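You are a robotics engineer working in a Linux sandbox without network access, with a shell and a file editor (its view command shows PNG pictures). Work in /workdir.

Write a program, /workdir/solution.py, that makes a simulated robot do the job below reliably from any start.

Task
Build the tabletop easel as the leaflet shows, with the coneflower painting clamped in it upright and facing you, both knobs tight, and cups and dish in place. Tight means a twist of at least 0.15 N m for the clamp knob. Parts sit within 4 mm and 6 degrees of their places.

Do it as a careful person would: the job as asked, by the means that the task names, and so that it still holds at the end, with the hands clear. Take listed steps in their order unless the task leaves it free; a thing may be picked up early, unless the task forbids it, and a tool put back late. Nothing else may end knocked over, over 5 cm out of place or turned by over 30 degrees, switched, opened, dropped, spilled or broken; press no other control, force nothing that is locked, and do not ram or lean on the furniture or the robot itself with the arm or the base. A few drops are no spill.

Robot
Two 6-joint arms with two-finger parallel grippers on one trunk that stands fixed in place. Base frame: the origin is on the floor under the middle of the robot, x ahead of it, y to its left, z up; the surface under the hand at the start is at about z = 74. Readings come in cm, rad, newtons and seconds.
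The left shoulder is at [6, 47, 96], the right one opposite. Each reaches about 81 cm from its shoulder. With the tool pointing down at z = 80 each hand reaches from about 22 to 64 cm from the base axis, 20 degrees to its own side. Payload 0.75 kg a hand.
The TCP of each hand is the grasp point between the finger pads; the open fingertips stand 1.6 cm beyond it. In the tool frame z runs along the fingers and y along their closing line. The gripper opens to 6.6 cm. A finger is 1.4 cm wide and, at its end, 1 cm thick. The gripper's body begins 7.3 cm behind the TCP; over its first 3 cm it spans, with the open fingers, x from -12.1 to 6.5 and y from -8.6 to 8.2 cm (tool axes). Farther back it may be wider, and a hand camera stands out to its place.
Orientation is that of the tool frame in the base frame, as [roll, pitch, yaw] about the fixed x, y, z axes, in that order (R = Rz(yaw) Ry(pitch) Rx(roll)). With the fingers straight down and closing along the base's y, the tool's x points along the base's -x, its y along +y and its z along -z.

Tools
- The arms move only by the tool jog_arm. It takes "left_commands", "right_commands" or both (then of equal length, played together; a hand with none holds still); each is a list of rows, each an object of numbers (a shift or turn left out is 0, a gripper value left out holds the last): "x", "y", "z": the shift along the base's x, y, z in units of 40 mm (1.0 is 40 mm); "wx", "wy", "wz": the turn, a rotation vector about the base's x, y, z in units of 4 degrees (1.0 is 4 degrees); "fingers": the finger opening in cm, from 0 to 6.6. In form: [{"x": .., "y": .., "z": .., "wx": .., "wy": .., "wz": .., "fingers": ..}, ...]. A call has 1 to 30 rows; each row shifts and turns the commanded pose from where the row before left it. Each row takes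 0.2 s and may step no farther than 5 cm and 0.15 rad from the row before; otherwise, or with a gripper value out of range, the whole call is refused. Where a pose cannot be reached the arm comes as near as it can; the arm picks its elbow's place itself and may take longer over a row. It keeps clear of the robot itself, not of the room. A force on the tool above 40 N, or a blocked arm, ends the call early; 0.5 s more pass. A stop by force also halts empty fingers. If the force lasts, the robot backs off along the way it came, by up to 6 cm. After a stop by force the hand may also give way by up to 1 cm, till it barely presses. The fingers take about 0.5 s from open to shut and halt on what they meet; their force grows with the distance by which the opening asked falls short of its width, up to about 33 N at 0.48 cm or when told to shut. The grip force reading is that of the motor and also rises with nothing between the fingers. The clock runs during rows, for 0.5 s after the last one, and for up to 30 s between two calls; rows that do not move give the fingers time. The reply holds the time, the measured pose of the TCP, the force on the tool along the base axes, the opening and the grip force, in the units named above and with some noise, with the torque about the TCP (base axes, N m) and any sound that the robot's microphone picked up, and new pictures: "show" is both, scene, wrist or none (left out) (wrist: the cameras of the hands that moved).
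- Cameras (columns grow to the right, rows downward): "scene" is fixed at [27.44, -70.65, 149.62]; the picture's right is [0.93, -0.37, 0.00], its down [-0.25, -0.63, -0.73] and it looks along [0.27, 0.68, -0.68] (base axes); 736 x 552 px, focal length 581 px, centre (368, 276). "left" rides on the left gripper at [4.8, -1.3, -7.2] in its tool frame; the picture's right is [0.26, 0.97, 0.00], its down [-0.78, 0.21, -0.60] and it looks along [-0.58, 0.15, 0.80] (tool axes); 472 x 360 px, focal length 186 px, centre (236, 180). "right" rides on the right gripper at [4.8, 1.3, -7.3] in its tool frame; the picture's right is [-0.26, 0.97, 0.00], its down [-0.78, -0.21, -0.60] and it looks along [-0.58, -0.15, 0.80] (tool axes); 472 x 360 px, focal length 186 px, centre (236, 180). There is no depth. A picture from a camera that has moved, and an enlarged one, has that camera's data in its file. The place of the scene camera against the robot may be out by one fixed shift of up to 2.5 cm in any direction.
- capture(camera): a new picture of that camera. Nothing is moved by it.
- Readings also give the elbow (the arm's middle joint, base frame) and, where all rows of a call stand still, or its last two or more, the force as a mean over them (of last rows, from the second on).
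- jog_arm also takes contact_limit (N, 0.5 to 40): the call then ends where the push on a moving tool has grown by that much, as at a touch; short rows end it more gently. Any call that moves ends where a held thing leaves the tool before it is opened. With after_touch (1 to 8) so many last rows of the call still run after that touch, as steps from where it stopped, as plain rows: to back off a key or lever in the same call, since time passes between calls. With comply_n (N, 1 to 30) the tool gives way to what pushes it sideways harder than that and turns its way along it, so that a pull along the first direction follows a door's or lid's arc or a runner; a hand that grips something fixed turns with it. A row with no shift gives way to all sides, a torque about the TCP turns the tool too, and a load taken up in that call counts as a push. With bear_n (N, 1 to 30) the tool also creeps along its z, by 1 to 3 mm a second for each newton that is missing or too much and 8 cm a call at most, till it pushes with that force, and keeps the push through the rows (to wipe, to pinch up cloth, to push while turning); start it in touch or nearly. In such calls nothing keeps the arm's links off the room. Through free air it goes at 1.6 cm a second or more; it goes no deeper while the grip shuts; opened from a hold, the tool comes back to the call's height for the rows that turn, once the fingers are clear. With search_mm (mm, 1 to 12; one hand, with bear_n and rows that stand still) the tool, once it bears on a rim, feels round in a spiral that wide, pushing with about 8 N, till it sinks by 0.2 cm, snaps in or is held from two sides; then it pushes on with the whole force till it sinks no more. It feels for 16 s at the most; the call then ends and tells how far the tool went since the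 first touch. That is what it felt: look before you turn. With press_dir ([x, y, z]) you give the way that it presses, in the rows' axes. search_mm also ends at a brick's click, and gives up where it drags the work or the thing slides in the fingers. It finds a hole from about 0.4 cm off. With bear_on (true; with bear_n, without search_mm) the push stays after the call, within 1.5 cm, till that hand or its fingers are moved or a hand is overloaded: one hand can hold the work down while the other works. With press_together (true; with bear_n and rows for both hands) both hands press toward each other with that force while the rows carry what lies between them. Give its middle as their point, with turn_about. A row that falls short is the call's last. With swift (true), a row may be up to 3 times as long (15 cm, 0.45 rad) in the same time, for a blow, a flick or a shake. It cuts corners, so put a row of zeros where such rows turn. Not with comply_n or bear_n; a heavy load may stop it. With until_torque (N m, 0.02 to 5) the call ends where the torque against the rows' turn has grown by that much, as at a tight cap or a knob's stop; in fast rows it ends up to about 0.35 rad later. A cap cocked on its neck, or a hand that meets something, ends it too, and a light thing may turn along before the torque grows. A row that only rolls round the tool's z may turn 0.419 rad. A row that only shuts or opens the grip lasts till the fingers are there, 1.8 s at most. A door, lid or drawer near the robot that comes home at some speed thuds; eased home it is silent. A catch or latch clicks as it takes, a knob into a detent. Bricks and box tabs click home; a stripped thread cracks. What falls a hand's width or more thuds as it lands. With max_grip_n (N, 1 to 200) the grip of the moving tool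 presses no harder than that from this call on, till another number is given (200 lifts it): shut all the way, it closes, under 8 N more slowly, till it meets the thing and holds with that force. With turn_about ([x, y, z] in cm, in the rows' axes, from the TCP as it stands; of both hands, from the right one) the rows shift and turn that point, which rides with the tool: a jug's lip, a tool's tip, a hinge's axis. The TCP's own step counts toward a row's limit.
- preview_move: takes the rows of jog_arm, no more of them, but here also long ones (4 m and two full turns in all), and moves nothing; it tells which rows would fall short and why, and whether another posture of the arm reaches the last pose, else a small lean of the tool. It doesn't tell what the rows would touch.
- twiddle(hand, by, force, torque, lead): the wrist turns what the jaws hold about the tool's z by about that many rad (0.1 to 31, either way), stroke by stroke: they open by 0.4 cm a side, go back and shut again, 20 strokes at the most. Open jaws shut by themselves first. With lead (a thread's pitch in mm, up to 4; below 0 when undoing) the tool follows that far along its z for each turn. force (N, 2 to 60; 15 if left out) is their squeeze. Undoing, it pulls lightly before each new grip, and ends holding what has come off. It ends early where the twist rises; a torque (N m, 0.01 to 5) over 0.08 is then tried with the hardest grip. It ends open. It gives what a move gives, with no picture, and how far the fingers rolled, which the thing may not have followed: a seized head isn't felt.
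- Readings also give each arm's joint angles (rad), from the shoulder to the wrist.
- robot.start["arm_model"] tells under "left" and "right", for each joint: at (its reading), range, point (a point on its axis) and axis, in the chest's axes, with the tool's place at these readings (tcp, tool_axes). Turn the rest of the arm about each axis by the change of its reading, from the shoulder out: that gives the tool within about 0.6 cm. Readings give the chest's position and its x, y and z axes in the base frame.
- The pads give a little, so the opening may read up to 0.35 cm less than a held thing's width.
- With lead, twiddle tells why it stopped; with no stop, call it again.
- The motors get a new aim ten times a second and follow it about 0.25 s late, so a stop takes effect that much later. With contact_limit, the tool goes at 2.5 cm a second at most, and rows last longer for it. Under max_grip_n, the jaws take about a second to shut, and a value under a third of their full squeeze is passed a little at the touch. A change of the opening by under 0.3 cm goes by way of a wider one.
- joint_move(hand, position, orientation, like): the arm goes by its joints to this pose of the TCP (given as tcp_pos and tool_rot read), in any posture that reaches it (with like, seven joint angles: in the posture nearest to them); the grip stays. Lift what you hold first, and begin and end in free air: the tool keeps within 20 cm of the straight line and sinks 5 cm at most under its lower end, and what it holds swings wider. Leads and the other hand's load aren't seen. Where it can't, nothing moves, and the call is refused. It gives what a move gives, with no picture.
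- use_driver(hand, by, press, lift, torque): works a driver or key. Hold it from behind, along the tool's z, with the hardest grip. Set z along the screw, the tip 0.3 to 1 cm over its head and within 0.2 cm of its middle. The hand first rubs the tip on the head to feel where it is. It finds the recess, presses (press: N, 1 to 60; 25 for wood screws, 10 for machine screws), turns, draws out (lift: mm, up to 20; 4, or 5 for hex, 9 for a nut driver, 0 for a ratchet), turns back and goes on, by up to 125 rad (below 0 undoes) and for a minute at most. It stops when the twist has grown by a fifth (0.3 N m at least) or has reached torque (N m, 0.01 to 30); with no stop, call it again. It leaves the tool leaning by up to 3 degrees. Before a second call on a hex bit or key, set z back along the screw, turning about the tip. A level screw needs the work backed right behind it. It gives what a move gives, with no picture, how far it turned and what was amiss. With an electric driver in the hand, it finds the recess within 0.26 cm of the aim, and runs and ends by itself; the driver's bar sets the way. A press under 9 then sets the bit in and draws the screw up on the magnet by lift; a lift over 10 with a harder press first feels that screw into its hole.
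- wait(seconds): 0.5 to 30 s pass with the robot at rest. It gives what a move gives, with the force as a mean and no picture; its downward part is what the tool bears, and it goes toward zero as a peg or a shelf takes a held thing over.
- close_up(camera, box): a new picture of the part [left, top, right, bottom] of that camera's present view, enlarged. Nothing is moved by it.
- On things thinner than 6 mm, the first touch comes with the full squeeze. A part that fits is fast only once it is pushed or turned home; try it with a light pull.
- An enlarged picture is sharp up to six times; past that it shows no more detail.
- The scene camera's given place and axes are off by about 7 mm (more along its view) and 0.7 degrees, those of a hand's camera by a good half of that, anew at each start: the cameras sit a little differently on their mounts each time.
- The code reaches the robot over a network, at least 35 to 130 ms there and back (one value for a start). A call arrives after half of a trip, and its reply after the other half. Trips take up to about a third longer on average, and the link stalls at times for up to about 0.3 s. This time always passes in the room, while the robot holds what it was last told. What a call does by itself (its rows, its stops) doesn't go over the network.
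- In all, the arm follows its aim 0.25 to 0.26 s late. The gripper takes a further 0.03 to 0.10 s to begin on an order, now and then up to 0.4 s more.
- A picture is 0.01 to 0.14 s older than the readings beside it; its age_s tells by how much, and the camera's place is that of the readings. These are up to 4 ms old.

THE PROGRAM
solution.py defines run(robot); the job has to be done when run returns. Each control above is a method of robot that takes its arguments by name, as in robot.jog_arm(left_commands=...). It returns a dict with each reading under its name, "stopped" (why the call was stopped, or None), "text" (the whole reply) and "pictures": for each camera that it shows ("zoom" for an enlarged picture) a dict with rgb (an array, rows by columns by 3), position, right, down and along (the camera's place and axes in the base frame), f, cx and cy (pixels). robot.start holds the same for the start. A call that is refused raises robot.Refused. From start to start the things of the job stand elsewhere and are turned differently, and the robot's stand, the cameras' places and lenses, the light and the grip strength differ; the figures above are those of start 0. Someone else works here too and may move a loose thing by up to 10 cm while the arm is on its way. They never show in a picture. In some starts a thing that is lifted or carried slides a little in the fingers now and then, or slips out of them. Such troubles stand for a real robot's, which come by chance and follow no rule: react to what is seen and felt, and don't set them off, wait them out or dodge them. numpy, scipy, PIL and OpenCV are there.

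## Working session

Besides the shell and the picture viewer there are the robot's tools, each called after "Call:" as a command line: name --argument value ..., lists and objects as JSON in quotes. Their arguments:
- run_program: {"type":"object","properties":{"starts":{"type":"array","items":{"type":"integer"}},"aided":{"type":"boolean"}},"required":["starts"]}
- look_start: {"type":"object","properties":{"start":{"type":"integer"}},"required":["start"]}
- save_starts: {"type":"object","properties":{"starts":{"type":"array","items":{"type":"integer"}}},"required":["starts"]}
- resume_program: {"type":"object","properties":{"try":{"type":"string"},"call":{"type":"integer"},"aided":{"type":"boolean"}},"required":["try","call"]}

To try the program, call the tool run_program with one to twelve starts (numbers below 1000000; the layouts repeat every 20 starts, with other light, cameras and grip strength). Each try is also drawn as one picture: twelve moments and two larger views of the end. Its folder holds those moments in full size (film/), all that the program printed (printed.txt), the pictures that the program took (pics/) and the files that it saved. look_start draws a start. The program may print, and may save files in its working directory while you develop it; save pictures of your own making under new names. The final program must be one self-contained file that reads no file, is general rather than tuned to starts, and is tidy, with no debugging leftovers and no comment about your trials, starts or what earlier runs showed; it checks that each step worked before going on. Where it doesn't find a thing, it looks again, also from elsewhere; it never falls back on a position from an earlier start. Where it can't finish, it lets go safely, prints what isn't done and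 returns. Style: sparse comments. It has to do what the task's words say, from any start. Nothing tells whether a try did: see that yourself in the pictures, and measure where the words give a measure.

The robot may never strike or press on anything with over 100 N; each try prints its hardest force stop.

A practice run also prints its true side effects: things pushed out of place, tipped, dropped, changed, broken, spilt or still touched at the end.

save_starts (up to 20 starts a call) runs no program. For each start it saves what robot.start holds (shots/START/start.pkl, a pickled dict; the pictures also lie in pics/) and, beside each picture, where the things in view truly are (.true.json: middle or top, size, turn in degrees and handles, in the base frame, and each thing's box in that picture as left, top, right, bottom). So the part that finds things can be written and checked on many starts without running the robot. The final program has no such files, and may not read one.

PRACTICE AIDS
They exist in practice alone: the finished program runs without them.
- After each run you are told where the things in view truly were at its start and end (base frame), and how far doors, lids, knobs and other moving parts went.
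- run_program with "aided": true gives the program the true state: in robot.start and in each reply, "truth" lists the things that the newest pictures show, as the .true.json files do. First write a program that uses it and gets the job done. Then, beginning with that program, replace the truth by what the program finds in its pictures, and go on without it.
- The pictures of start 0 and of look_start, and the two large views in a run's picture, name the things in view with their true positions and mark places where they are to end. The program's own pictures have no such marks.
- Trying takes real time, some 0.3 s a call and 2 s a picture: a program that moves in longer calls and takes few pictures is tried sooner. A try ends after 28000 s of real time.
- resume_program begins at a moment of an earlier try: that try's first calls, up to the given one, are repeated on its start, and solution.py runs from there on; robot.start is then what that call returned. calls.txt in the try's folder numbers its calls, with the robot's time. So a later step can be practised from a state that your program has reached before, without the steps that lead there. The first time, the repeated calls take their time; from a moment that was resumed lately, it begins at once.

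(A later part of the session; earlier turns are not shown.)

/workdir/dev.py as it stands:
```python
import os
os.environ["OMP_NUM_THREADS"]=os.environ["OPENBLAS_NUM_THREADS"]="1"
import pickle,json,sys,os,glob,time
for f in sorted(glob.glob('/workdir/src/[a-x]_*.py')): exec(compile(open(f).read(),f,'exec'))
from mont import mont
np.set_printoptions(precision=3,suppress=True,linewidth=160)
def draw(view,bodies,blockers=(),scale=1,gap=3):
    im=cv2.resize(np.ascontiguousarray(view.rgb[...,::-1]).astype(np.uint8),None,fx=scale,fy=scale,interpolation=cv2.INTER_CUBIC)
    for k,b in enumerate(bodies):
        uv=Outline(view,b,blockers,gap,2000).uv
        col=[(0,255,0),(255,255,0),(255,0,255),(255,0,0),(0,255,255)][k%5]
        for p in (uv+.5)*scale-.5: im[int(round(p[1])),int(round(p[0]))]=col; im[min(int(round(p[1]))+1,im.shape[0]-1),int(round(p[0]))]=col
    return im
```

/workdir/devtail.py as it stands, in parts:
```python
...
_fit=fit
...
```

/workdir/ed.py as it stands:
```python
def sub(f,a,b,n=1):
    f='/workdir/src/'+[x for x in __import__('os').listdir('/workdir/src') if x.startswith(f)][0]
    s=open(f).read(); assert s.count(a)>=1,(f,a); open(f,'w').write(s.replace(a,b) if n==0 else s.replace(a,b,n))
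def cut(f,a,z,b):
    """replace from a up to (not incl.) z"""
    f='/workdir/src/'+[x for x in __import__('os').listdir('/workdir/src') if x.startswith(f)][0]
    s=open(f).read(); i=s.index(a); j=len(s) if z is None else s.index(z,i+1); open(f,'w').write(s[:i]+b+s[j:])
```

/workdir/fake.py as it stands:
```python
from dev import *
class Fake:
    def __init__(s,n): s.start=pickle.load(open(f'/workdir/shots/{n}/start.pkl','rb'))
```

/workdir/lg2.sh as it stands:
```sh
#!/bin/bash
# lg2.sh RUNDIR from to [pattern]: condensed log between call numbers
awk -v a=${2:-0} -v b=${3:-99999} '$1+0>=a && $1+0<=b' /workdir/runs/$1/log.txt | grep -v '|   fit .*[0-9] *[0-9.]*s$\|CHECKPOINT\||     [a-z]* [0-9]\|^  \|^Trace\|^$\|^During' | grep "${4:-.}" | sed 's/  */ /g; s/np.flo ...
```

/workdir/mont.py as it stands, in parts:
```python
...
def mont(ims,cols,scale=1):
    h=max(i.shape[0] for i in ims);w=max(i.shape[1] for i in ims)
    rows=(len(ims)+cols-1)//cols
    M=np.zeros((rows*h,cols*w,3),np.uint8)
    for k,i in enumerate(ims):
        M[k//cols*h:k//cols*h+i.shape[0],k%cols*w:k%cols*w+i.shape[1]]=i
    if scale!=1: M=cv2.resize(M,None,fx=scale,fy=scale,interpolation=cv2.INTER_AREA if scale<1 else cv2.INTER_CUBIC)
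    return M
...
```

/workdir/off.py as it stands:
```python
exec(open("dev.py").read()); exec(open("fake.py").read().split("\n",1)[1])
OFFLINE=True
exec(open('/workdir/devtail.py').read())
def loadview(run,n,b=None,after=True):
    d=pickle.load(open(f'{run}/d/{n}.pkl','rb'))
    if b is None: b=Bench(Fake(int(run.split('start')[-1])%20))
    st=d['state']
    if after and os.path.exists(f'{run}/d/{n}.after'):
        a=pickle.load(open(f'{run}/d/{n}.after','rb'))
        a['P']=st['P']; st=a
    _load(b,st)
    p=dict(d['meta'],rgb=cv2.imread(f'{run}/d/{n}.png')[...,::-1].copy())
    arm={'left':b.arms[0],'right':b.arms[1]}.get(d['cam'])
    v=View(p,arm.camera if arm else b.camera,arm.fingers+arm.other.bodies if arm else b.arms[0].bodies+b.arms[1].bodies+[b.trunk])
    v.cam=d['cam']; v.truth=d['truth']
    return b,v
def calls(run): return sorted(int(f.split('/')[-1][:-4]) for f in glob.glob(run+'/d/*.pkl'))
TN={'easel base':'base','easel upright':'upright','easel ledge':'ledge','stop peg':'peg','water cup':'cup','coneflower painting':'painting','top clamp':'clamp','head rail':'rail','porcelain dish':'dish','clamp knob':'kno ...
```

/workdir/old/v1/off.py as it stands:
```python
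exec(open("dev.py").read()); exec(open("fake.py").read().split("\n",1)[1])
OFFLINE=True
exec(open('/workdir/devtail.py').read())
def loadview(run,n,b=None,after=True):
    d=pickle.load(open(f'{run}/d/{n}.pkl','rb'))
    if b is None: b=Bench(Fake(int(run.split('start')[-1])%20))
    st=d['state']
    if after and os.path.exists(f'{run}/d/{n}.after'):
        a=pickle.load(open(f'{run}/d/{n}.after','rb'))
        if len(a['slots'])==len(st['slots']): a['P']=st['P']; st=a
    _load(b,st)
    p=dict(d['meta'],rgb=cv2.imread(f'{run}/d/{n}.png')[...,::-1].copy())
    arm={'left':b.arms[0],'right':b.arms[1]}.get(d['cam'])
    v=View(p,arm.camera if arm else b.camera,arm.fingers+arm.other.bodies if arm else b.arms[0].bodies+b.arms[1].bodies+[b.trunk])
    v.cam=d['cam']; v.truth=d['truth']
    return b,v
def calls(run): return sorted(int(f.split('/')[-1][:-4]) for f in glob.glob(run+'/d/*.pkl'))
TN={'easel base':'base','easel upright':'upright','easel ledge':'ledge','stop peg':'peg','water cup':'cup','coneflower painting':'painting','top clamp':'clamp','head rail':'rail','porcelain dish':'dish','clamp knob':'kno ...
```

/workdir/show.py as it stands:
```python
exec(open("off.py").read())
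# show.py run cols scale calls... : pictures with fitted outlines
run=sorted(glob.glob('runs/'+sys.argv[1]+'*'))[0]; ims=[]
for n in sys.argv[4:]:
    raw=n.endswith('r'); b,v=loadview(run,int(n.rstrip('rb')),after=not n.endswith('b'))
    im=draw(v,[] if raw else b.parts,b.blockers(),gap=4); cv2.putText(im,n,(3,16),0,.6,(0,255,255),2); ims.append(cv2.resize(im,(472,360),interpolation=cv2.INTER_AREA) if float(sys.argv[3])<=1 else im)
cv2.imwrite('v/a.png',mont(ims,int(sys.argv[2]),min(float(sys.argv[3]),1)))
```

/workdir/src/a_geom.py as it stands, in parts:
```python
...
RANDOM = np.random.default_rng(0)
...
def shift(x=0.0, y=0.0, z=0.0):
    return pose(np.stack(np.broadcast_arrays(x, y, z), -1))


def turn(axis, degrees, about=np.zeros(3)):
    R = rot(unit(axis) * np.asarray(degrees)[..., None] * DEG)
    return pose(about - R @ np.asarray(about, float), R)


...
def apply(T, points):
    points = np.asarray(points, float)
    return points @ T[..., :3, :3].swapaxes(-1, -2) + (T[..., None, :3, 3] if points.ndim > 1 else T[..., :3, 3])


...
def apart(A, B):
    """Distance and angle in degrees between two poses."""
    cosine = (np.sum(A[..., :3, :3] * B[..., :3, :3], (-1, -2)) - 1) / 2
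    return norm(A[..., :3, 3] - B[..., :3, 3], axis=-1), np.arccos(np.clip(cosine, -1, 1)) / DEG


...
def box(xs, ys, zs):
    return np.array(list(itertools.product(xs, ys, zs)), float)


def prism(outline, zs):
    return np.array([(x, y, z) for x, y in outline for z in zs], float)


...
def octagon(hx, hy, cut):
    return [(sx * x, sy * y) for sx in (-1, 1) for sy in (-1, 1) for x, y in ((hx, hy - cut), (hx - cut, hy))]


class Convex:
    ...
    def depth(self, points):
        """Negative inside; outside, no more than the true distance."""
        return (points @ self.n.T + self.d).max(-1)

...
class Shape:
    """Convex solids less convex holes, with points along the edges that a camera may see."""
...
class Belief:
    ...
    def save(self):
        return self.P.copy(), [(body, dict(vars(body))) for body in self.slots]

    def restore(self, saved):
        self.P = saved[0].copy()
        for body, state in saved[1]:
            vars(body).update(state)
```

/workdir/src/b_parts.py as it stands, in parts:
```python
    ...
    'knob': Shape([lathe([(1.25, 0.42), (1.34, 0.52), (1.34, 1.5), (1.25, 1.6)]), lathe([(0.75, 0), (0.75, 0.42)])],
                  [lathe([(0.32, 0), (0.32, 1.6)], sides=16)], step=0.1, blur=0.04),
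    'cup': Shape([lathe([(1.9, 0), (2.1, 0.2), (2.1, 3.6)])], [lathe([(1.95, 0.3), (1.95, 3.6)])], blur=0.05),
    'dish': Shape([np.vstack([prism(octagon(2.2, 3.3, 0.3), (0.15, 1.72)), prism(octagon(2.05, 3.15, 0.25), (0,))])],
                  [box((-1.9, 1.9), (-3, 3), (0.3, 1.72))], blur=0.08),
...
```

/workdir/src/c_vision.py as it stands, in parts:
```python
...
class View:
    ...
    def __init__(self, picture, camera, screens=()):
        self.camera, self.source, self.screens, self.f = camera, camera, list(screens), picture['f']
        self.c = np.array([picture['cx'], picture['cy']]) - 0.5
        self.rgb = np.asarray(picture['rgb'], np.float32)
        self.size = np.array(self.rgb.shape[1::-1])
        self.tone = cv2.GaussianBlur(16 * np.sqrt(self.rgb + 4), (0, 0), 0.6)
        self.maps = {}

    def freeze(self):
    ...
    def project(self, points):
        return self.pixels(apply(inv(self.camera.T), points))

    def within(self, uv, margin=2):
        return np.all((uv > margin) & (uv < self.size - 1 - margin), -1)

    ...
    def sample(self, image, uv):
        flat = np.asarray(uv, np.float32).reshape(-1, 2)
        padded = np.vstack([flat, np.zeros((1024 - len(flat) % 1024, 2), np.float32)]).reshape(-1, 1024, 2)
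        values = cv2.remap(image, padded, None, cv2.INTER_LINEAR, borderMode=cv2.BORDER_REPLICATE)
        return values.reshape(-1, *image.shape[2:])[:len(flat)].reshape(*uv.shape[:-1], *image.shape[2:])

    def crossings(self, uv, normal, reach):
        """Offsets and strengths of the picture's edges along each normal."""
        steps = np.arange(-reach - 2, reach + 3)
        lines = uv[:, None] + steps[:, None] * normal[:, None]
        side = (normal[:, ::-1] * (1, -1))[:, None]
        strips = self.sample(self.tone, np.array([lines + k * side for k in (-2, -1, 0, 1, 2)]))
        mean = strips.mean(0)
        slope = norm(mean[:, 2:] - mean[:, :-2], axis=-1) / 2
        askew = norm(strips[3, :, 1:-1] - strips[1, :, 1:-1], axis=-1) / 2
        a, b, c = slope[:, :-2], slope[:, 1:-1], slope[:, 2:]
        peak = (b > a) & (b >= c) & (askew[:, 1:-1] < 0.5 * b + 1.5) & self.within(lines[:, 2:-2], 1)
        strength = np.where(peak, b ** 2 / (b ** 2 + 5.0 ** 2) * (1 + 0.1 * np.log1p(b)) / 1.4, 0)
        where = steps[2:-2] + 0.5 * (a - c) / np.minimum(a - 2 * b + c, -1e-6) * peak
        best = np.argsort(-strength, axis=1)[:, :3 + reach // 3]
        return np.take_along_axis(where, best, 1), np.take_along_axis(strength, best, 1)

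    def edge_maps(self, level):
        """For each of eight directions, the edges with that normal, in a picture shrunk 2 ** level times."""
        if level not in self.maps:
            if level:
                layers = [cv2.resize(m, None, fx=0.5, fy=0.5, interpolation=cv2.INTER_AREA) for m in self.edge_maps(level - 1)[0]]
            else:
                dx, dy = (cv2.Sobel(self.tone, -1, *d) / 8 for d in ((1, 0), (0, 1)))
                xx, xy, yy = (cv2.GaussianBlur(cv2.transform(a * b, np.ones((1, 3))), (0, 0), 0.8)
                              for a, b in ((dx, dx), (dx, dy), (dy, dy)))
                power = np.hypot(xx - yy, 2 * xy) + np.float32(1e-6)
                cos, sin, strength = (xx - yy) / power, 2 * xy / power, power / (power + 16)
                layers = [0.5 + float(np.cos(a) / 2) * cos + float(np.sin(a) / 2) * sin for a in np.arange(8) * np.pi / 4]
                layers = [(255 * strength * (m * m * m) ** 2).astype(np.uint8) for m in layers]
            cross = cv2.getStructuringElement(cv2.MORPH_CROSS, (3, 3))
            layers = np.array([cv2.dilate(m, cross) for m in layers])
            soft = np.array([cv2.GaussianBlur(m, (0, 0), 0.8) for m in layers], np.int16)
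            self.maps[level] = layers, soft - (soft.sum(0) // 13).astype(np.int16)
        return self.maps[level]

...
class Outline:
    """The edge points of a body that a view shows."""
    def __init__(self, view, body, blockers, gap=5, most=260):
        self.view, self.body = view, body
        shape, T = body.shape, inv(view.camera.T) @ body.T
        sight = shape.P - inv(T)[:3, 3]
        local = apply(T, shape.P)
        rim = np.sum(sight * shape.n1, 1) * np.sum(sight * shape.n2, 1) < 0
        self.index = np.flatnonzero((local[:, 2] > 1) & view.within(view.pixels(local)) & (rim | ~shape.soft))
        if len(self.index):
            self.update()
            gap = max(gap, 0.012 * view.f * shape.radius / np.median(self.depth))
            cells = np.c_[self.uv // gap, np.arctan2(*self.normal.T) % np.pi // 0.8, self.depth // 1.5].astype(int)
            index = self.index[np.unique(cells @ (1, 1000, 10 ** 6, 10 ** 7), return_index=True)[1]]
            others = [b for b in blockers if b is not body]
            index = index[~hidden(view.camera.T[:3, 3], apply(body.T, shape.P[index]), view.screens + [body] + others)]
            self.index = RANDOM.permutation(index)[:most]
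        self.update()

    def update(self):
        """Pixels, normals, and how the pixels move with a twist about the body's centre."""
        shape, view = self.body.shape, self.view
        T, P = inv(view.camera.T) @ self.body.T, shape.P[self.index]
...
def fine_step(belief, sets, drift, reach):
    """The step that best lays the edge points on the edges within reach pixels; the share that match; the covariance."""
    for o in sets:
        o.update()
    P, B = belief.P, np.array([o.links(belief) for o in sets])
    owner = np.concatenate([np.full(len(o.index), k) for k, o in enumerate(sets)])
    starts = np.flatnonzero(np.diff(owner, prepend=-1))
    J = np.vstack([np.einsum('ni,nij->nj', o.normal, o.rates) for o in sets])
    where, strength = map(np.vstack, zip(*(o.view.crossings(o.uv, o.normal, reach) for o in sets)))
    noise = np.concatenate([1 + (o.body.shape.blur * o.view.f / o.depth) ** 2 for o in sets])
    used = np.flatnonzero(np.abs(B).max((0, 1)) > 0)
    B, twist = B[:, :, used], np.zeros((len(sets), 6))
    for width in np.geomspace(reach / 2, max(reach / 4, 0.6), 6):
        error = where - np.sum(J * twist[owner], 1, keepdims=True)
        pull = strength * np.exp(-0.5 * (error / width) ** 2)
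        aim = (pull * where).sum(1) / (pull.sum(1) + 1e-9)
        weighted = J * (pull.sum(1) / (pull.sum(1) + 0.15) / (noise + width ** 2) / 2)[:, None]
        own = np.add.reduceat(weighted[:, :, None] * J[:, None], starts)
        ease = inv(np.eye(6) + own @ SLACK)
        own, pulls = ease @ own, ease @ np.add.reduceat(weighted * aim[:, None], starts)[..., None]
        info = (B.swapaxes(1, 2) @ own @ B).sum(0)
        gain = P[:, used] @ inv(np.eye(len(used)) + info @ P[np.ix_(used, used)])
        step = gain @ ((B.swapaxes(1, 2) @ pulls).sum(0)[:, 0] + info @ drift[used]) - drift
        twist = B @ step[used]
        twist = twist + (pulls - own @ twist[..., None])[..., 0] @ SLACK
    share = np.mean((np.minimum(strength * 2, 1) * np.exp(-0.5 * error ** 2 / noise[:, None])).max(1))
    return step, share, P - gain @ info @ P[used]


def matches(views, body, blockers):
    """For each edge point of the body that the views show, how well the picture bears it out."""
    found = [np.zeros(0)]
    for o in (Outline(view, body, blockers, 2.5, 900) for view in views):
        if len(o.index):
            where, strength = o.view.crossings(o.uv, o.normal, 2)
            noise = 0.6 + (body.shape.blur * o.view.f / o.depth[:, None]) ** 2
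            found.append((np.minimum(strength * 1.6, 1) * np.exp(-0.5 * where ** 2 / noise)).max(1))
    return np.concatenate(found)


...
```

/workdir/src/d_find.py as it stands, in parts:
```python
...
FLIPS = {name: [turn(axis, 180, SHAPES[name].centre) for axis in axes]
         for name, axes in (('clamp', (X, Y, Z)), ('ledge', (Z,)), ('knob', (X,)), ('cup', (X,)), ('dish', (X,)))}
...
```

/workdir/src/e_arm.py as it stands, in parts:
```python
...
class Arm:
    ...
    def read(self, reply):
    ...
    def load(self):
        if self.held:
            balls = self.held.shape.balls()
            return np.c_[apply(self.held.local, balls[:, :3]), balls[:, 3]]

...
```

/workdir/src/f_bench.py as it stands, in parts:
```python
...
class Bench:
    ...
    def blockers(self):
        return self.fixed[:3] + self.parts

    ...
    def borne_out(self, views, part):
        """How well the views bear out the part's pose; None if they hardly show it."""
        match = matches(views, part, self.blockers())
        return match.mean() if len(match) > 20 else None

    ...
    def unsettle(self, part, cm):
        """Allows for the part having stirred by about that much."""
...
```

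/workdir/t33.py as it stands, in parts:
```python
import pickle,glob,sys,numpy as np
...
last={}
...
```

```bash
cd /workdir; cat > t34.py <<'E'
exec(open("off.py").read())
run='runs/'+sys.argv[1]; name=sys.argv[2]; rel=np.array(eval(sys.argv[3]))
for n in sys.argv[4:]:
    d=pickle.load(open(f'{run}/d/{n}.pkl','rb')); tr=d['truth'] or []
    bs=[t for t in tr if t['name']=='easel base']
    if not bs: print(n,'nobase'); continue
    B=shift(*bs[0]['centre'])@turn(Z,bs[0]['yaw']+90)
    for t in tr:
        if TN.get(t['name'])==name:
            p=apply(inv(B),np.array(t['centre']))-rel
            if norm(p[:2])<2: print(n,p,t['yaw']-bs[0]['yaw'],t['tilt'])
E
python t34.py 023_start14 cup "(-6.365,7.21,0)" 1286 1287 1293 1294 1298 1299 1303 1304;python t34.py 023_start14 cup "(-6.365,-7.21,0)" 1286 1287 1293 1294 1298 1299 1303 1304; python t34.py 023_start1 dish "(-6.365,0,0)" 1612 1613 1622 1623 1631 1632; python show.py 023_start14 3 1.0 1292 1293 1294;  awk '$1>=1288 && $1<=1296' runs/023_start14/moves.txt | cut -c1-200
```

```text
1286 [-0.04 -1.22  1.  ] 175.0 1
1287 [-0.04 -1.22  1.  ] 175.0 1
1293 [-0.04 -1.32  0.9 ] 176.0 1
1294 [-0.04 -1.32  0.9 ] 176.0 1
1298 [-0.14 -1.42  1.2 ] 175.0 1
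1299 [-0.04 -1.42  1.2 ] 175.0 1
1303 [-0.04 -1.32  0.9 ] 175.0 1
1304 [-0.04 -1.32  0.9 ] 175.0 1
1612 [-0.04  0.09  0.  ] 180.0 0
1613 [-0.04  0.09  0.  ] 180.0 0
1622 [-0.04  0.09  0.  ] 179.0 1
1623 [-0.04  0.09  0.  ] 179.0 1
1631 [-0.04  0.19 -0.1 ] 180.0 4
1632 [-0.04  0.19 -0.1 ] 180.0 4
1288 jog_arm ('l', [-0.95, 0.52, 1.74, -0.08, 0.58, 0.14], [-0.95, 0.51, 1.74, -0.09, 0.58, 0.15], [2.7, -2.1, 3.0], 4.09) 
1289 jog_arm ('l', [-0.95, 0.52, 1.75, -0.1, 0.59, 0.15], [-0.95, 0.51, 1.74, -0.1, 0.59, 0.15], [-1.2, 0.6, 0.6], 4.09) 
1290 jog_arm ('l', [-0.95, 0.52, 1.74, -0.09, 0.59, 0.14], [-0.95, 0.51, 1.73, -0.09, 0.59, 0.15], [-6.0, 7.9, 1.8], 4.09) 
1291 jog_arm ('l', [-0.95, 0.52, 1.74, -0.09, 0.58, 0.14], [-0.95, 0.51, 1.73, -0.1, 0.58, 0.15], [-6.4, 8.1, 0.3], 4.09) 
1295 jog_arm ('l', [-0.95, 0.52, 1.74, -0.1, 0.56, 0.16], [-0.95, 0.53, 1.74, -0.1, 0.55, 0.15], [-3.3, 4.1, 13.2], 4.09) 
1296 jog_arm ('l', [-0.95, 0.51, 1.74, -0.09, 0.59, 0.15], [-0.95, 0.48, 1.73, -0.09, 0.59, 0.15], [0.8, -2.1, -8.0], 4.09) 
```

View /workdir/v/a.png

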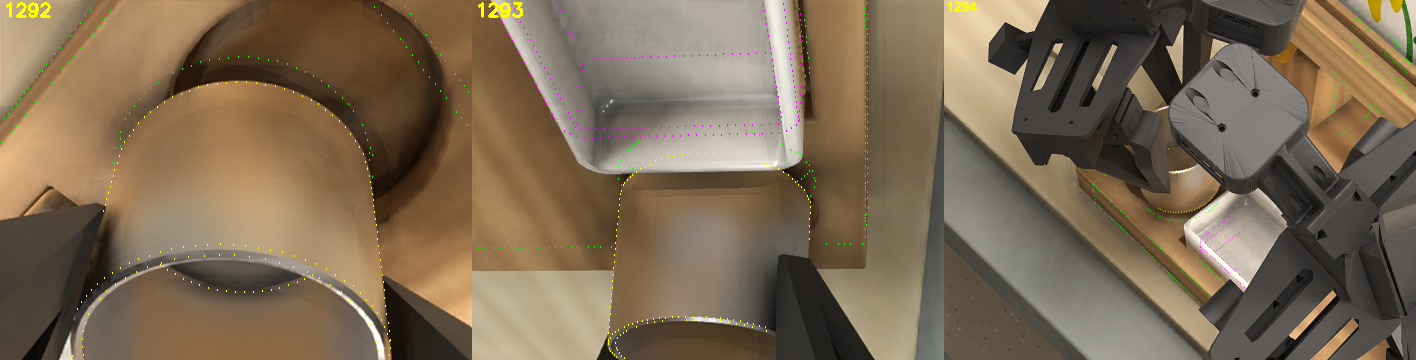

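```bash
cd /workdir; python t33.py 023_start14 1100 1270 base 0.3 | head; W=160 ./lg2.sh 023_start16 200 275 | grep -v "SITE\|CHECK" | head -24; echo; W=160 ./lg2.sh 023_start19 1150 1300 | grep -v "SITE\|CHECK\|STROKE\|yaw" | head -24; sed -n 58,62p src/a_geom.py
```

```text
1104 base [40.4 -0.8 78.3] -89.0 0
1264 base [40.4  0.7 78.3] -91.0 0
204 348| REST rail [ 0.07 -0.04 -0.02 -0.26 -0.17 -0.53]
204 348| STEP knob 1
204 348| PLAN knob [('3.0', 'l', 'NoneType'), ('3.8', 'r', 'NoneType')]
204 348| hold left [0. 0. 1.05] z [-0.5 0.5 -0.71] y [-0.71 -0.71 0. ] q [-0.57 0.81 1.25 -0.89 0.57 1.22]
210 365| PLAN knob [('inf', 'l', 'NoneType'), ('inf', 'r', 'NoneType')]
210 365| MISHAP no way was found to bring the knob to its place
219 386| STEP knob 1
219 386| PLAN knob [('inf', 'l', 'NoneType'), ('inf', 'r', 'NoneType')]
219 386| MISHAP no way was found to bring the knob to its place
227 403| STEP knob 1
227 403| PLAN knob [('17.2', 'r', 'Spot'), ('inf', 'l', 'NoneType'), ('inf', 'r', 'NoneType')]
227 403| hold right [0.2 0.11 1.24] z [-0.77 0.01 -0.64] y [-0.03 -1. 0.02] q [ 0.65 0.84 1.32 0.94 0.29 -1.13]
227 403| MISHAP no clear way for the right arm
247 437| STEP knob 1
253 460| PLAN knob [('16.9', 'r', 'Spot'), ('inf', 'l', 'NoneType'), ('inf', 'r', 'NoneType')]
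253 460| hold right [ 0. -0. 1.3] z [-0.77 0.03 -0.64] y [-0.03 -1. 0. ] q [ 0.65 0.85 1.34 1.09 0.29 -1.32]
260 483| MISHAP the knob is not where it was
270 499| STEP knob 1
270 499| PLAN knob [('12.8', 'r', 'tuple'), ('39.2', 'r', 'Spot'), ('39.4', 'r', 'Spot')]
270 499| hold right [0.47 0.06 0.86] z [-0.74 -0.2 0.64] y [ 0.26 -0.97 -0. ] q [0.63 0.78 1.39 0.05 0.26 0.3 ]

1157 2384| sight 2 doubt 0.219 off [-0.01 -0.05 -0.62] [ -0.98 1.15 -62.72]
1157 2384| HEIGHT 0.027 easel [-5.53 0.1 ] -0.1 [(-117.0, 102.3)]
1177 2427| sight 2 doubt 0.217 off [ 0.03 -0.01 -0.65] [ -0.95 0.49 -62.84]
1177 2427| HEIGHT 0.003 easel [-5.55 0.14] -0.2 [(-167.0, 102.3)]
1179 2433| STEP knob -1
1179 2433| PLAN knob [('18.5', 'r', 'tuple'), ('30.7', 'r', 'Spot'), ('inf', 'l', 'NoneType')]
1179 2433| hold right [0. 0. 1.05] z [-0.13 -0.22 -0.97] y [-0.87 0.5 0. ] q [ 0.59 0.47 1.72 -0.19 1.23 -0.41]
1184 2470| PLAN knob [('18.4', 'r', 'tuple'), ('30.6', 'r', 'Spot'), ('inf', 'l', 'NoneType')]
1184 2470| hold right [0. 0. 1.05] z [ 0.13 -0.22 -0.97] y [-0.87 -0.5 0. ] q [ 0.58 0.47 1.71 -0.17 1.24 -0.36]
1188 2502| PLAN knob [('18.4', 'r', 'tuple'), ('30.6', 'r', 'Spot'), ('inf', 'l', 'NoneType')]
1188 2502| hold right [0. 0. 1.05] z [ 0.13 -0.22 -0.97] y [-0.87 -0.5 0. ] q [0.42 0.43 1.76 0.06 1.18 0.43]
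1192 2536| PLAN knob [('18.5', 'r', 'tuple'), ('30.6', 'r', 'Spot'), ('inf', 'l', 'NoneType')]
1192 2536| hold right [0. 0. 1.05] z [ 0.26 -0. -0.97] y [-0. -1. 0.] q [0.38 0.43 1.77 0.11 1.18 0.56]
1196 2568| PLAN knob [('18.3', 'r', 'tuple'), ('30.6', 'r', 'Spot'), ('inf', 'l', 'NoneType')]
1196 2568| hold right [0. 0. 1.05] z [ 0.13 0.22 -0.97] y [ 0.87 -0.5 0. ] q [0.36 0.36 1.87 0.15 1.06 0.98]
1200 2600| PLAN knob [('18.4', 'r', 'tuple'), ('30.6', 'r', 'Spot'), ('inf', 'l', 'NoneType')]
1200 2600| hold right [0. 0. 1.05] z [ 0.22 0.13 -0.97] y [ 0.5 -0.87 0. ] q [0.35 0.35 1.9 0.18 1.03 1.02]
1204 2632| PLAN knob [('18.2', 'r', 'tuple'), ('30.6', 'r', 'Spot'), ('inf', 'l', 'NoneType')]
1204 2632| hold right [0. 0. 1.05] z [-0.18 -0.18 -0.97] y [-0.71 0.71 0. ] q [0.35 0.39 1.85 0.18 1.1 0.81]
1211 2671| MISHAP the knob is not where it was
1218 2684| STEP knob -1
1218 2684| PLAN knob [('19.1', 'r', 'tuple'), ('31.1', 'r', 'Spot'), ('inf', 'l', 'NoneType')]
1218 2684| hold right [0. 0. 1.05] z [ 0.22 -0.13 -0.97] y [-0.5 -0.87 0. ] q [ 0.62 0.48 1.7 -0.24 1.26 -0.49]
1223 2726| PLAN knob [('18.6', 'r', 'tuple'), ('30.7', 'r', 'Spot'), ('inf', 'l', 'NoneType')]
def turn(axis, degrees, about=np.zeros(3)):
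    R = rot(unit(axis) * np.asarray(degrees)[..., None] * DEG)
    return pose(about - R @ np.asarray(about, float), R)
```

```bash
cd /workdir; cp -r src old/src_ctx5; cat > t35.py <<'E'
exec(open("off.py").read())
# share statistics of close views of knob/dish/cup
import collections
out=collections.defaultdict(list)
for run in ('023_start1','023_start19','023_start5','023_start11'):
    run='runs/'+run; b=None; cs=calls(run); seen=collections.Counter()
    for n in cs[::3]:
        d=pickle.load(open(f'{run}/d/{n}.pkl','rb'))
        if d['meta']['f']<250 or 500<d['meta']['f']<600 and d['cam']=='scene' or not os.path.exists(f'{run}/d/{n}.after'): continue
        b,v=loadview(run,n,b)
        for p in b.parts:
            if p.name not in('knob','dish','cup'): continue
            uv=v.project(p.corners); key=(p.name,'scene' if v.cam=='scene' else 'hand','held' if p.held else 'placed' if p.placed else 'loose')
            if not v.within(uv).mean()>.7 or np.ptp(uv,axis=0).max()<.22*v.size[0] or seen[key]>7: continue
            tr=[t for t in d['truth'] or [] if TN.get(t['name'])==p.name and norm(t['centre']-p.centre)<3.5]
            if not tr: continue
            s=b.belief.save(); T=p.T; b.unsettle(p,.1); r=_fit(b.belief,[v],[p],b.blockers(),.2); sh=b.borne_out([v],p); mv=apart(T,p.T); b.belief.restore(s)
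            if sh is None: continue
            p.local=p.local@FLIPS[p.name][0]; b.unsettle(p,.2); _fit(b.belief,[v],[p],b.blockers(),.2); fl=b.borne_out([v],p) or 0; b.belief.restore(s)
            p.local=p.local@shift(.9,.6,0); b.unsettle(p,.03); _fit(b.belief,[v],[p],b.blockers(),.2); of=b.borne_out([v],p) or 0; b.belief.restore(s)
            seen[key]+=1; out[key].append((r[0],sh,fl,of,*mv))
for k,v in sorted(out.items()):
    v=np.array(v); print(k,len(v),'fit',np.percentile(v[:,0],(10,50)),'share',np.percentile(v[:,1],(10,50)),'flip',np.percentile(v[:,2],(50,90)),'off',np.percentile(v[:,3],(50,90)),'moved',np.median(v[:,4:],0))
E
time python t35.py
```

```text
('cup', 'hand', 'held') 17 fit [0.86 0.93] share [0.82 0.89] flip [0.89 0.95] off [0.17 0.38] moved [0.01 0.16]
('cup', 'hand', 'loose') 11 fit [0.83 0.91] share [0.79 0.88] flip [0.81 0.92] off [0.29 0.71] moved [0.02 0.41]
('cup', 'hand', 'placed') 5 fit [0.75 0.88] share [0.72 0.8 ] flip [0.87 0.91] off [0.07 0.21] moved [0.04 0.43]
('cup', 'scene', 'placed') 3 fit [0.87 0.91] share [0.89 0.89] flip [0.93 0.94] off [0.11 0.14] moved [0.13 0.8 ]
('dish', 'hand', 'held') 15 fit [0.71 0.8 ] share [0.66 0.77] flip [0.9  0.95] off [0.29 0.4 ] moved [0.01 0.17]
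('dish', 'hand', 'loose') 19 fit [0.69 0.78] share [0.64 0.74] flip [0.96 0.98] off [0.22 0.35] moved [0.02 0.12]
('dish', 'hand', 'placed') 7 fit [0.8  0.87] share [0.76 0.88] flip [0.98 1.  ] off [0.13 0.3 ] moved [0.02 0.63]
('dish', 'scene', 'held') 8 fit [0.72 0.75] share [0.67 0.7 ] flip [0.84 0.9 ] off [0.5  0.53] moved [0.06 0.39]
('dish', 'scene', 'loose') 9 fit [0.66 0.68] share [0.62 0.67] flip [0.83 0.95] off [0.21 0.3 ] moved [0.01 0.17]
('dish', 'scene', 'placed') 8 fit [0.81 0.87] share [0.73 0.84] flip [0.93 0.98] off [0.24 0.27] moved [0.02 0.32]
('knob', 'hand', 'held') 31 fit [0.7  0.86] share [0.65 0.82] flip [0.44 0.53] off [0.29 0.38] moved [0.03 0.24]
('knob', 'hand', 'loose') 32 fit [0.53 0.83] share [0.56 0.73] flip [0.43 0.6 ] off [0.3  0.64] moved [0.04 0.84]
('knob', 'hand', 'placed') 1 fit [0.83 0.83] share [0.84 0.84] flip [0.5 0.5] off [0.25 0.25] moved [0.   0.99]
real	2m2.288s
user	1m49.846s
sys	0m5.783s
```

```bash
cd /workdir; python - <<'E'
from ed import *
sub('c',"""        self.tone = cv2.GaussianBlur(16 * np.sqrt(self.rgb + 4), (0, 0), 0.6)
        self.maps = {}
""","""        self.tones, self.maps = {}, {}

    def tone(self, stride=1):
        if stride not in self.tones:
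            self.tones[stride] = cv2.GaussianBlur(16 * np.sqrt(self.rgb + 4), (0, 0), 0.6 * stride)
        return self.tones[stride]
""")
sub('c','''    def crossings(self, uv, normal, reach):
        """Offsets and strengths of the picture's edges along each normal."""
        steps = np.arange(-reach - 2, reach + 3)
''','''    def crossings(self, uv, normal, reach, stride):
        """Offsets, in strides, and strengths of the picture's edges along each normal."""
        steps, normal = np.arange(-reach - 2, reach + 3), normal * stride
''')
sub('c',"self.sample(self.tone, np.array([lines","self.sample(self.tone(stride), np.array([lines")
sub('c',"cv2.Sobel(self.tone, -1","cv2.Sobel(self.tone(), -1")
sub('c',"""            self.index = RANDOM.permutation(index)[:most]
        self.update()
""","""            self.index = RANDOM.permutation(index)[:most]
        self.update()
        blur = shape.blur * view.f / self.depth
        self.stride = int(np.clip(np.median(blur), 1, 4)) if len(blur) else 1
        self.blur = blur / self.stride
""")
sub('c',"""np.einsum('ni,nij->nj', o.normal, o.rates) for o in sets])
    where, strength = map(np.vstack, zip(*(o.view.crossings(o.uv, o.normal, reach) for o in sets)))
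    noise = np.concatenate([1 + (o.body.shape.blur * o.view.f / o.depth) ** 2 for o in sets])""","""np.einsum('ni,nij->nj', o.normal, o.rates) / o.stride for o in sets])
    where, strength = map(np.vstack, zip(*(o.view.crossings(o.uv, o.normal, reach, o.stride) for o in sets)))
    noise = np.concatenate([1 + o.blur ** 2 for o in sets])""")
sub('c',"""o.view.crossings(o.uv, o.normal, 2)
            noise = 0.6 + (body.shape.blur * o.view.f / o.depth[:, None]) ** 2
            found.append((np.minimum(strength * 1.6, 1) * np.exp(-0.5 * where ** 2 / noise)).max(1))""","""o.view.crossings(o.uv, o.normal, 2, o.stride)
            found.append((np.minimum(strength * 1.6, 1) * np.exp(-0.5 * where ** 2 / (0.6 + o.blur[:, None] ** 2))).max(1))""")
sub('b',"step=0.1, blur=0.04)","step=0.1, blur=0.055)")
E
grep -n "\.tone\|crossings" src/*.py *.py | grep -v "^solution\|^src/c_" | head; sed -n 172,200p src/a_geom.py; sed -i 's/for n in cs\[::3\]/for n in cs[::3]/' t35.py; time python t35.py
```

```text
dims.py:41:                w,s=v.crossings(uv,n,reach)
t1.py:46:                w,s=v.crossings(uv,n,reach); pull=s*np.exp(-.5*(w/(reach/2.5))**2)
t13.py:14:        o=Outline(v,p,b.blockers(),2,2000); w,s=v.crossings(o.uv,o.normal,4); w=w[np.arange(len(w)),s.argmax(1)]
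class Shape:
    """Convex solids less convex holes, with points along the edges that a camera may see."""

    def __init__(self, solids, holes=(), step=0.15, blur=0.02, keep=None):
        self.blur = blur
        self.solids, self.holes = [Convex(c) for c in solids], [Convex(c) for c in holes]
        self.corners = np.vstack([s.corners for s in self.solids])
        self.centre = (self.corners.min(0) + self.corners.max(0)) / 2
        self.radius = norm(self.corners - self.centre, axis=1).max()
        if step:
            self.trace_edges(step, keep)

    def trace_edges(self, step, keep):
        rows = []
        for piece in self.solids + self.holes:
            for a, b, n1, n2 in piece.edges:
                soft = n1 @ n2 > 0.6
                if not (soft and piece in self.holes):
                    count = int(norm(b - a) / step + 0.437) or 1
                    points = a + np.outer((np.arange(count) + 0.5) / count, b - a)
                    rows.append(np.c_[points, np.tile(np.r_[unit(b - a), n1, n2, soft], (count, 1))])
        rows = np.vstack(rows)
        P, along, n1 = rows[:, :3], rows[:, 3:6], rows[:, 6:9]
        ring = np.arange(12) * np.pi / 6 + 0.13
        filled = np.mean([self.inside(P + 0.02 * (np.cos(a) * n1 + np.sin(a) * np.cross(along, n1))) for a in ring], 0)
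        rows = rows[np.where(rows[:, 12] > 0, filled < 0.55, np.abs(filled - 0.5) > 0.1) & (filled > 0) & (filled < 1)]
        rows = rows[keep(rows[:, :3])] if keep else rows
        self.P, self.along, self.n1, self.n2 = np.split(rows[:, :12], 4, axis=1)
        self.soft = rows[:, 12] > 0
('cup', 'hand', 'held') 17 fit [0.82 0.86] share [0.77 0.83] flip [0.88 0.95] off [0.2  0.47] moved [0.03 0.33]
('cup', 'hand', 'loose') 11 fit [0.81 0.87] share [0.75 0.84] flip [0.8  0.92] off [0.29 0.69] moved [0.04 0.75]
('cup', 'hand', 'placed') 5 fit [0.75 0.86] share [0.72 0.79] flip [0.87 0.91] off [0.07 0.21] moved [0.04 0.43]
('cup', 'scene', 'placed') 3 fit [0.88 0.91] share [0.89 0.89] flip [0.91 0.92] off [0.11 0.14] moved [0.13 0.8 ]
('dish', 'hand', 'held') 15 fit [0.71 0.78] share [0.65 0.74] flip [0.87 0.93] off [0.42 0.53] moved [0.07 0.64]
('dish', 'hand', 'loose') 19 fit [0.76 0.8 ] share [0.72 0.78] flip [0.93 0.96] off [0.33 0.57] moved [0.05 0.28]
('dish', 'hand', 'placed') 7 fit [0.79 0.84] share [0.77 0.85] flip [0.96 0.99] off [0.18 0.37] moved [0.02 0.51]
('dish', 'scene', 'held') 8 fit [0.77 0.78] share [0.73 0.75] flip [0.75 0.87] off [0.58 0.62] moved [0.14 0.9 ]
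('dish', 'scene', 'loose') 9 fit [0.68 0.74] share [0.66 0.74] flip [0.79 0.95] off [0.25 0.3 ] moved [0.05 0.4 ]
('dish', 'scene', 'placed') 8 fit [0.65 0.83] share [0.65 0.78] flip [0.88 0.98] off [0.22 0.28] moved [0.05 0.93]
('knob', 'hand', 'held') 31 fit [0.72 0.83] share [0.67 0.83] flip [0.49 0.58] off [0.35 0.54] moved [0.03 0.24]
('knob', 'hand', 'loose') 32 fit [0.75 0.82] share [0.68 0.78] flip [0.48 0.66] off [0.36 0.66] moved [0.04 1.19]
('knob', 'hand', 'placed') 1 fit [0.84 0.84] share [0.83 0.83] flip [0.52 0.52] off [0.3 0.3] moved [0.01 0.67]
real	1m56.739s
user	1m45.682s
sys	0m4.521s
```

```bash
cd /workdir; python - <<'E'
from ed import *
sub('c',"""        blur = shape.blur * view.f / self.depth
        self.stride = int(np.clip(np.median(blur), 1, 4)) if len(blur) else 1
""","""        blur = shape.blur * view.f / self.depth
        self.stride = int(np.clip(np.median(blur), 1, 4)) if len(blur) and shape.rough else 1
""")
sub('a',"""blur=0.02, keep=None):
        self.blur = blur""","""blur=0.02, keep=None, rough=False):
        self.blur, self.rough = blur, rough""")
sub('b',"blur=0.055)","blur=0.055, rough=True)")
E
cat > t36.py <<'E'
exec(open("off.py").read())
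ims=[]
for n in sys.argv[3:]:
    b,v=loadview('runs/'+sys.argv[1],int(n)); im=cv2.resize(v.rgb[...,::-1].astype(np.uint8),None,fx=1.5*472/v.size[0],fy=1.5*472/v.size[0],interpolation=cv2.INTER_CUBIC); k=im.shape[1]/v.size[0]
    for p in b.parts:
        if p.name==sys.argv[2]:
            b.unsettle(p,.1); _fit(b.belief,[v],[p],b.blockers(),.2)
            o=Outline(v,p,b.blockers(),5,900)
            if not len(o.index): continue
            w,s=v.crossings(o.uv,o.normal,2,o.stride); m=(np.minimum(s*1.6,1)*np.exp(-.5*w**2/(.6+o.blur[:,None]**2))).max(1)
            for u,x in zip(o.uv,m): cv2.circle(im,tuple(np.int32((u+.5)*k)),1,(0,255,0) if x>.5 else (0,0,255),-1)
            print(n,m.mean())
    ims.append(im[:530])
cv2.imwrite('v/a.png',mont(ims,2,1))
E
python t36.py 023_start1 dish 1422 1423 1612 1613
```

```text
1422 0.766728463749596
1423 0.6499813058973372
1612 0.879235785560696
1613 0.6434551825204731
```

View /workdir/v/a.png

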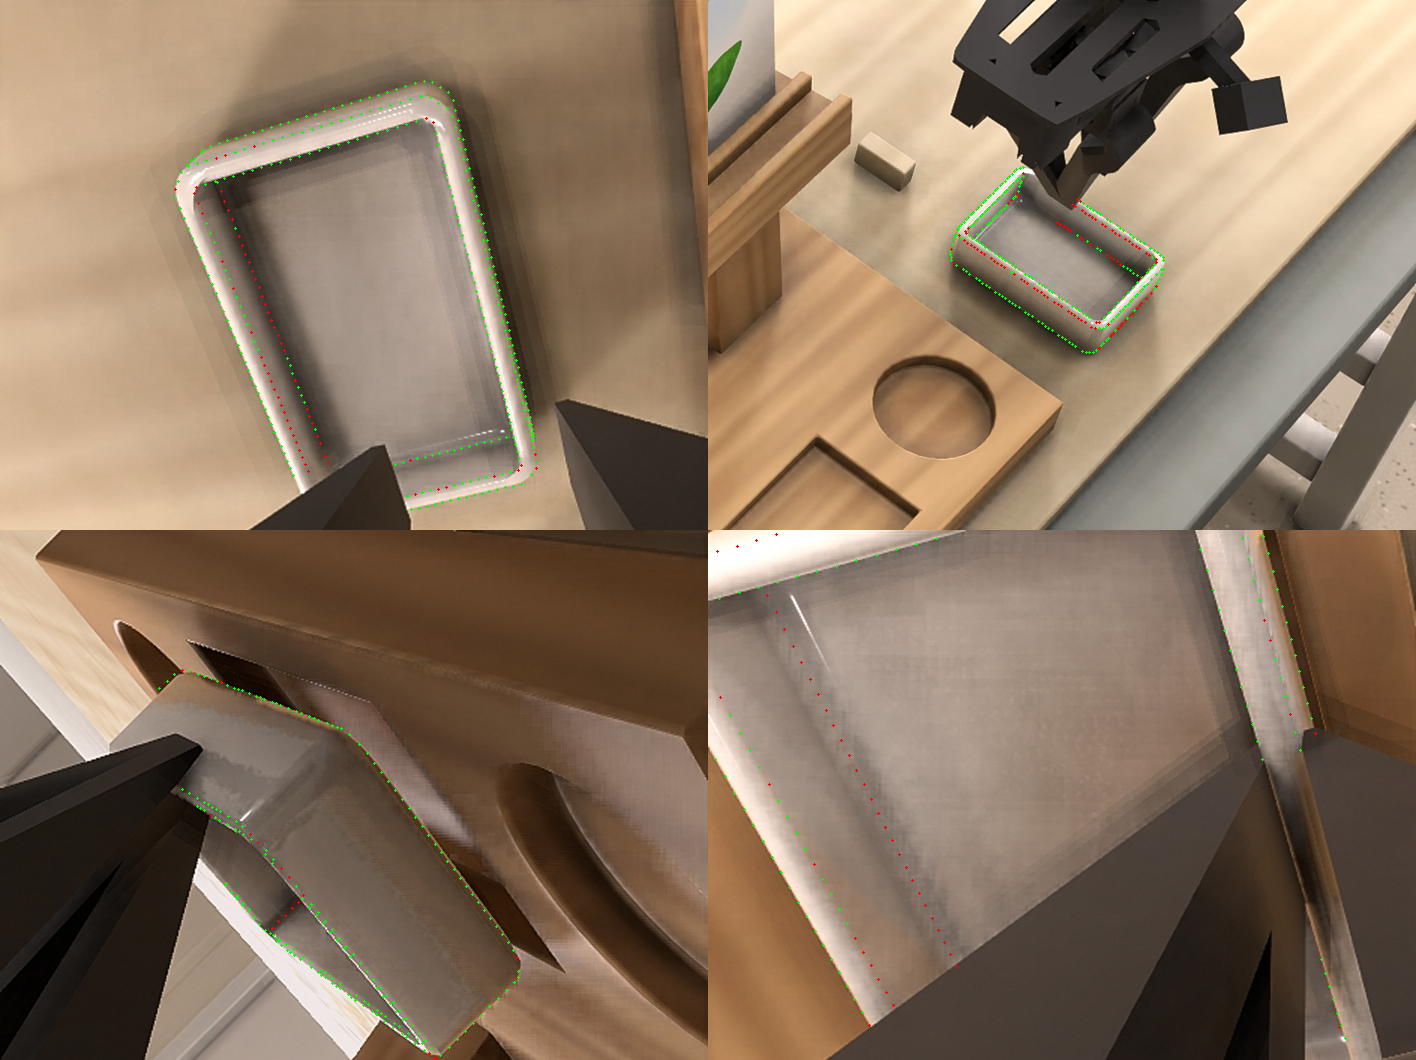

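```bash
cd /workdir; python - <<'E'
from ed import *
cut('b',"    'dish': Shape(","}\n","""    'dish': Shape([np.vstack([prism(octagon(2.2, 3.3, 0.3), (0.15, 1.62)), prism(octagon(2.07, 3.17, 0.26), (0, 1.75))])],
                  [box((-1.9, 1.9), (-3, 3), (0.3, 1.75))], blur=0.07,
                  keep=lambda P: (np.abs(P[:, :2]) > (2, 3.1)).any(1) ^ (P[:, 2] > 1.74)),
""")
E
python t36.py 023_start1 dish 1422 1423 1612 1613; sed -i "s/if p.name not in('knob','dish','cup')/if p.name not in sys.argv[1:]/" t35.py; python t35.py dish
```

```text
1422 0.8380550638209058
1423 0.7141559869933755
1612 0.9447376050910231
1613 0.8747002490217595
('dish', 'hand', 'held') 15 fit [0.76 0.89] share [0.74 0.83] flip [0.91 0.95] off [0.26 0.35] moved [0.08 0.52]
('dish', 'hand', 'loose') 19 fit [0.8  0.82] share [0.72 0.82] flip [0.94 0.97] off [0.15 0.46] moved [0.04 0.16]
('dish', 'hand', 'placed') 7 fit [0.84 0.89] share [0.79 0.88] flip [0.98 1.  ] off [0.18 0.34] moved [0.01 0.41]
('dish', 'scene', 'held') 8 fit [0.72 0.79] share [0.66 0.69] flip [0.83 0.9 ] off [0.47 0.5 ] moved [0.04 0.71]
('dish', 'scene', 'loose') 9 fit [0.71 0.77] share [0.68 0.72] flip [0.81 0.95] off [0.22 0.31] moved [0.02 0.28]
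('dish', 'scene', 'placed') 8 fit [0.86 0.9 ] share [0.82 0.89] flip [0.94 0.98] off [0.21 0.27] moved [0.03 0.81]
```

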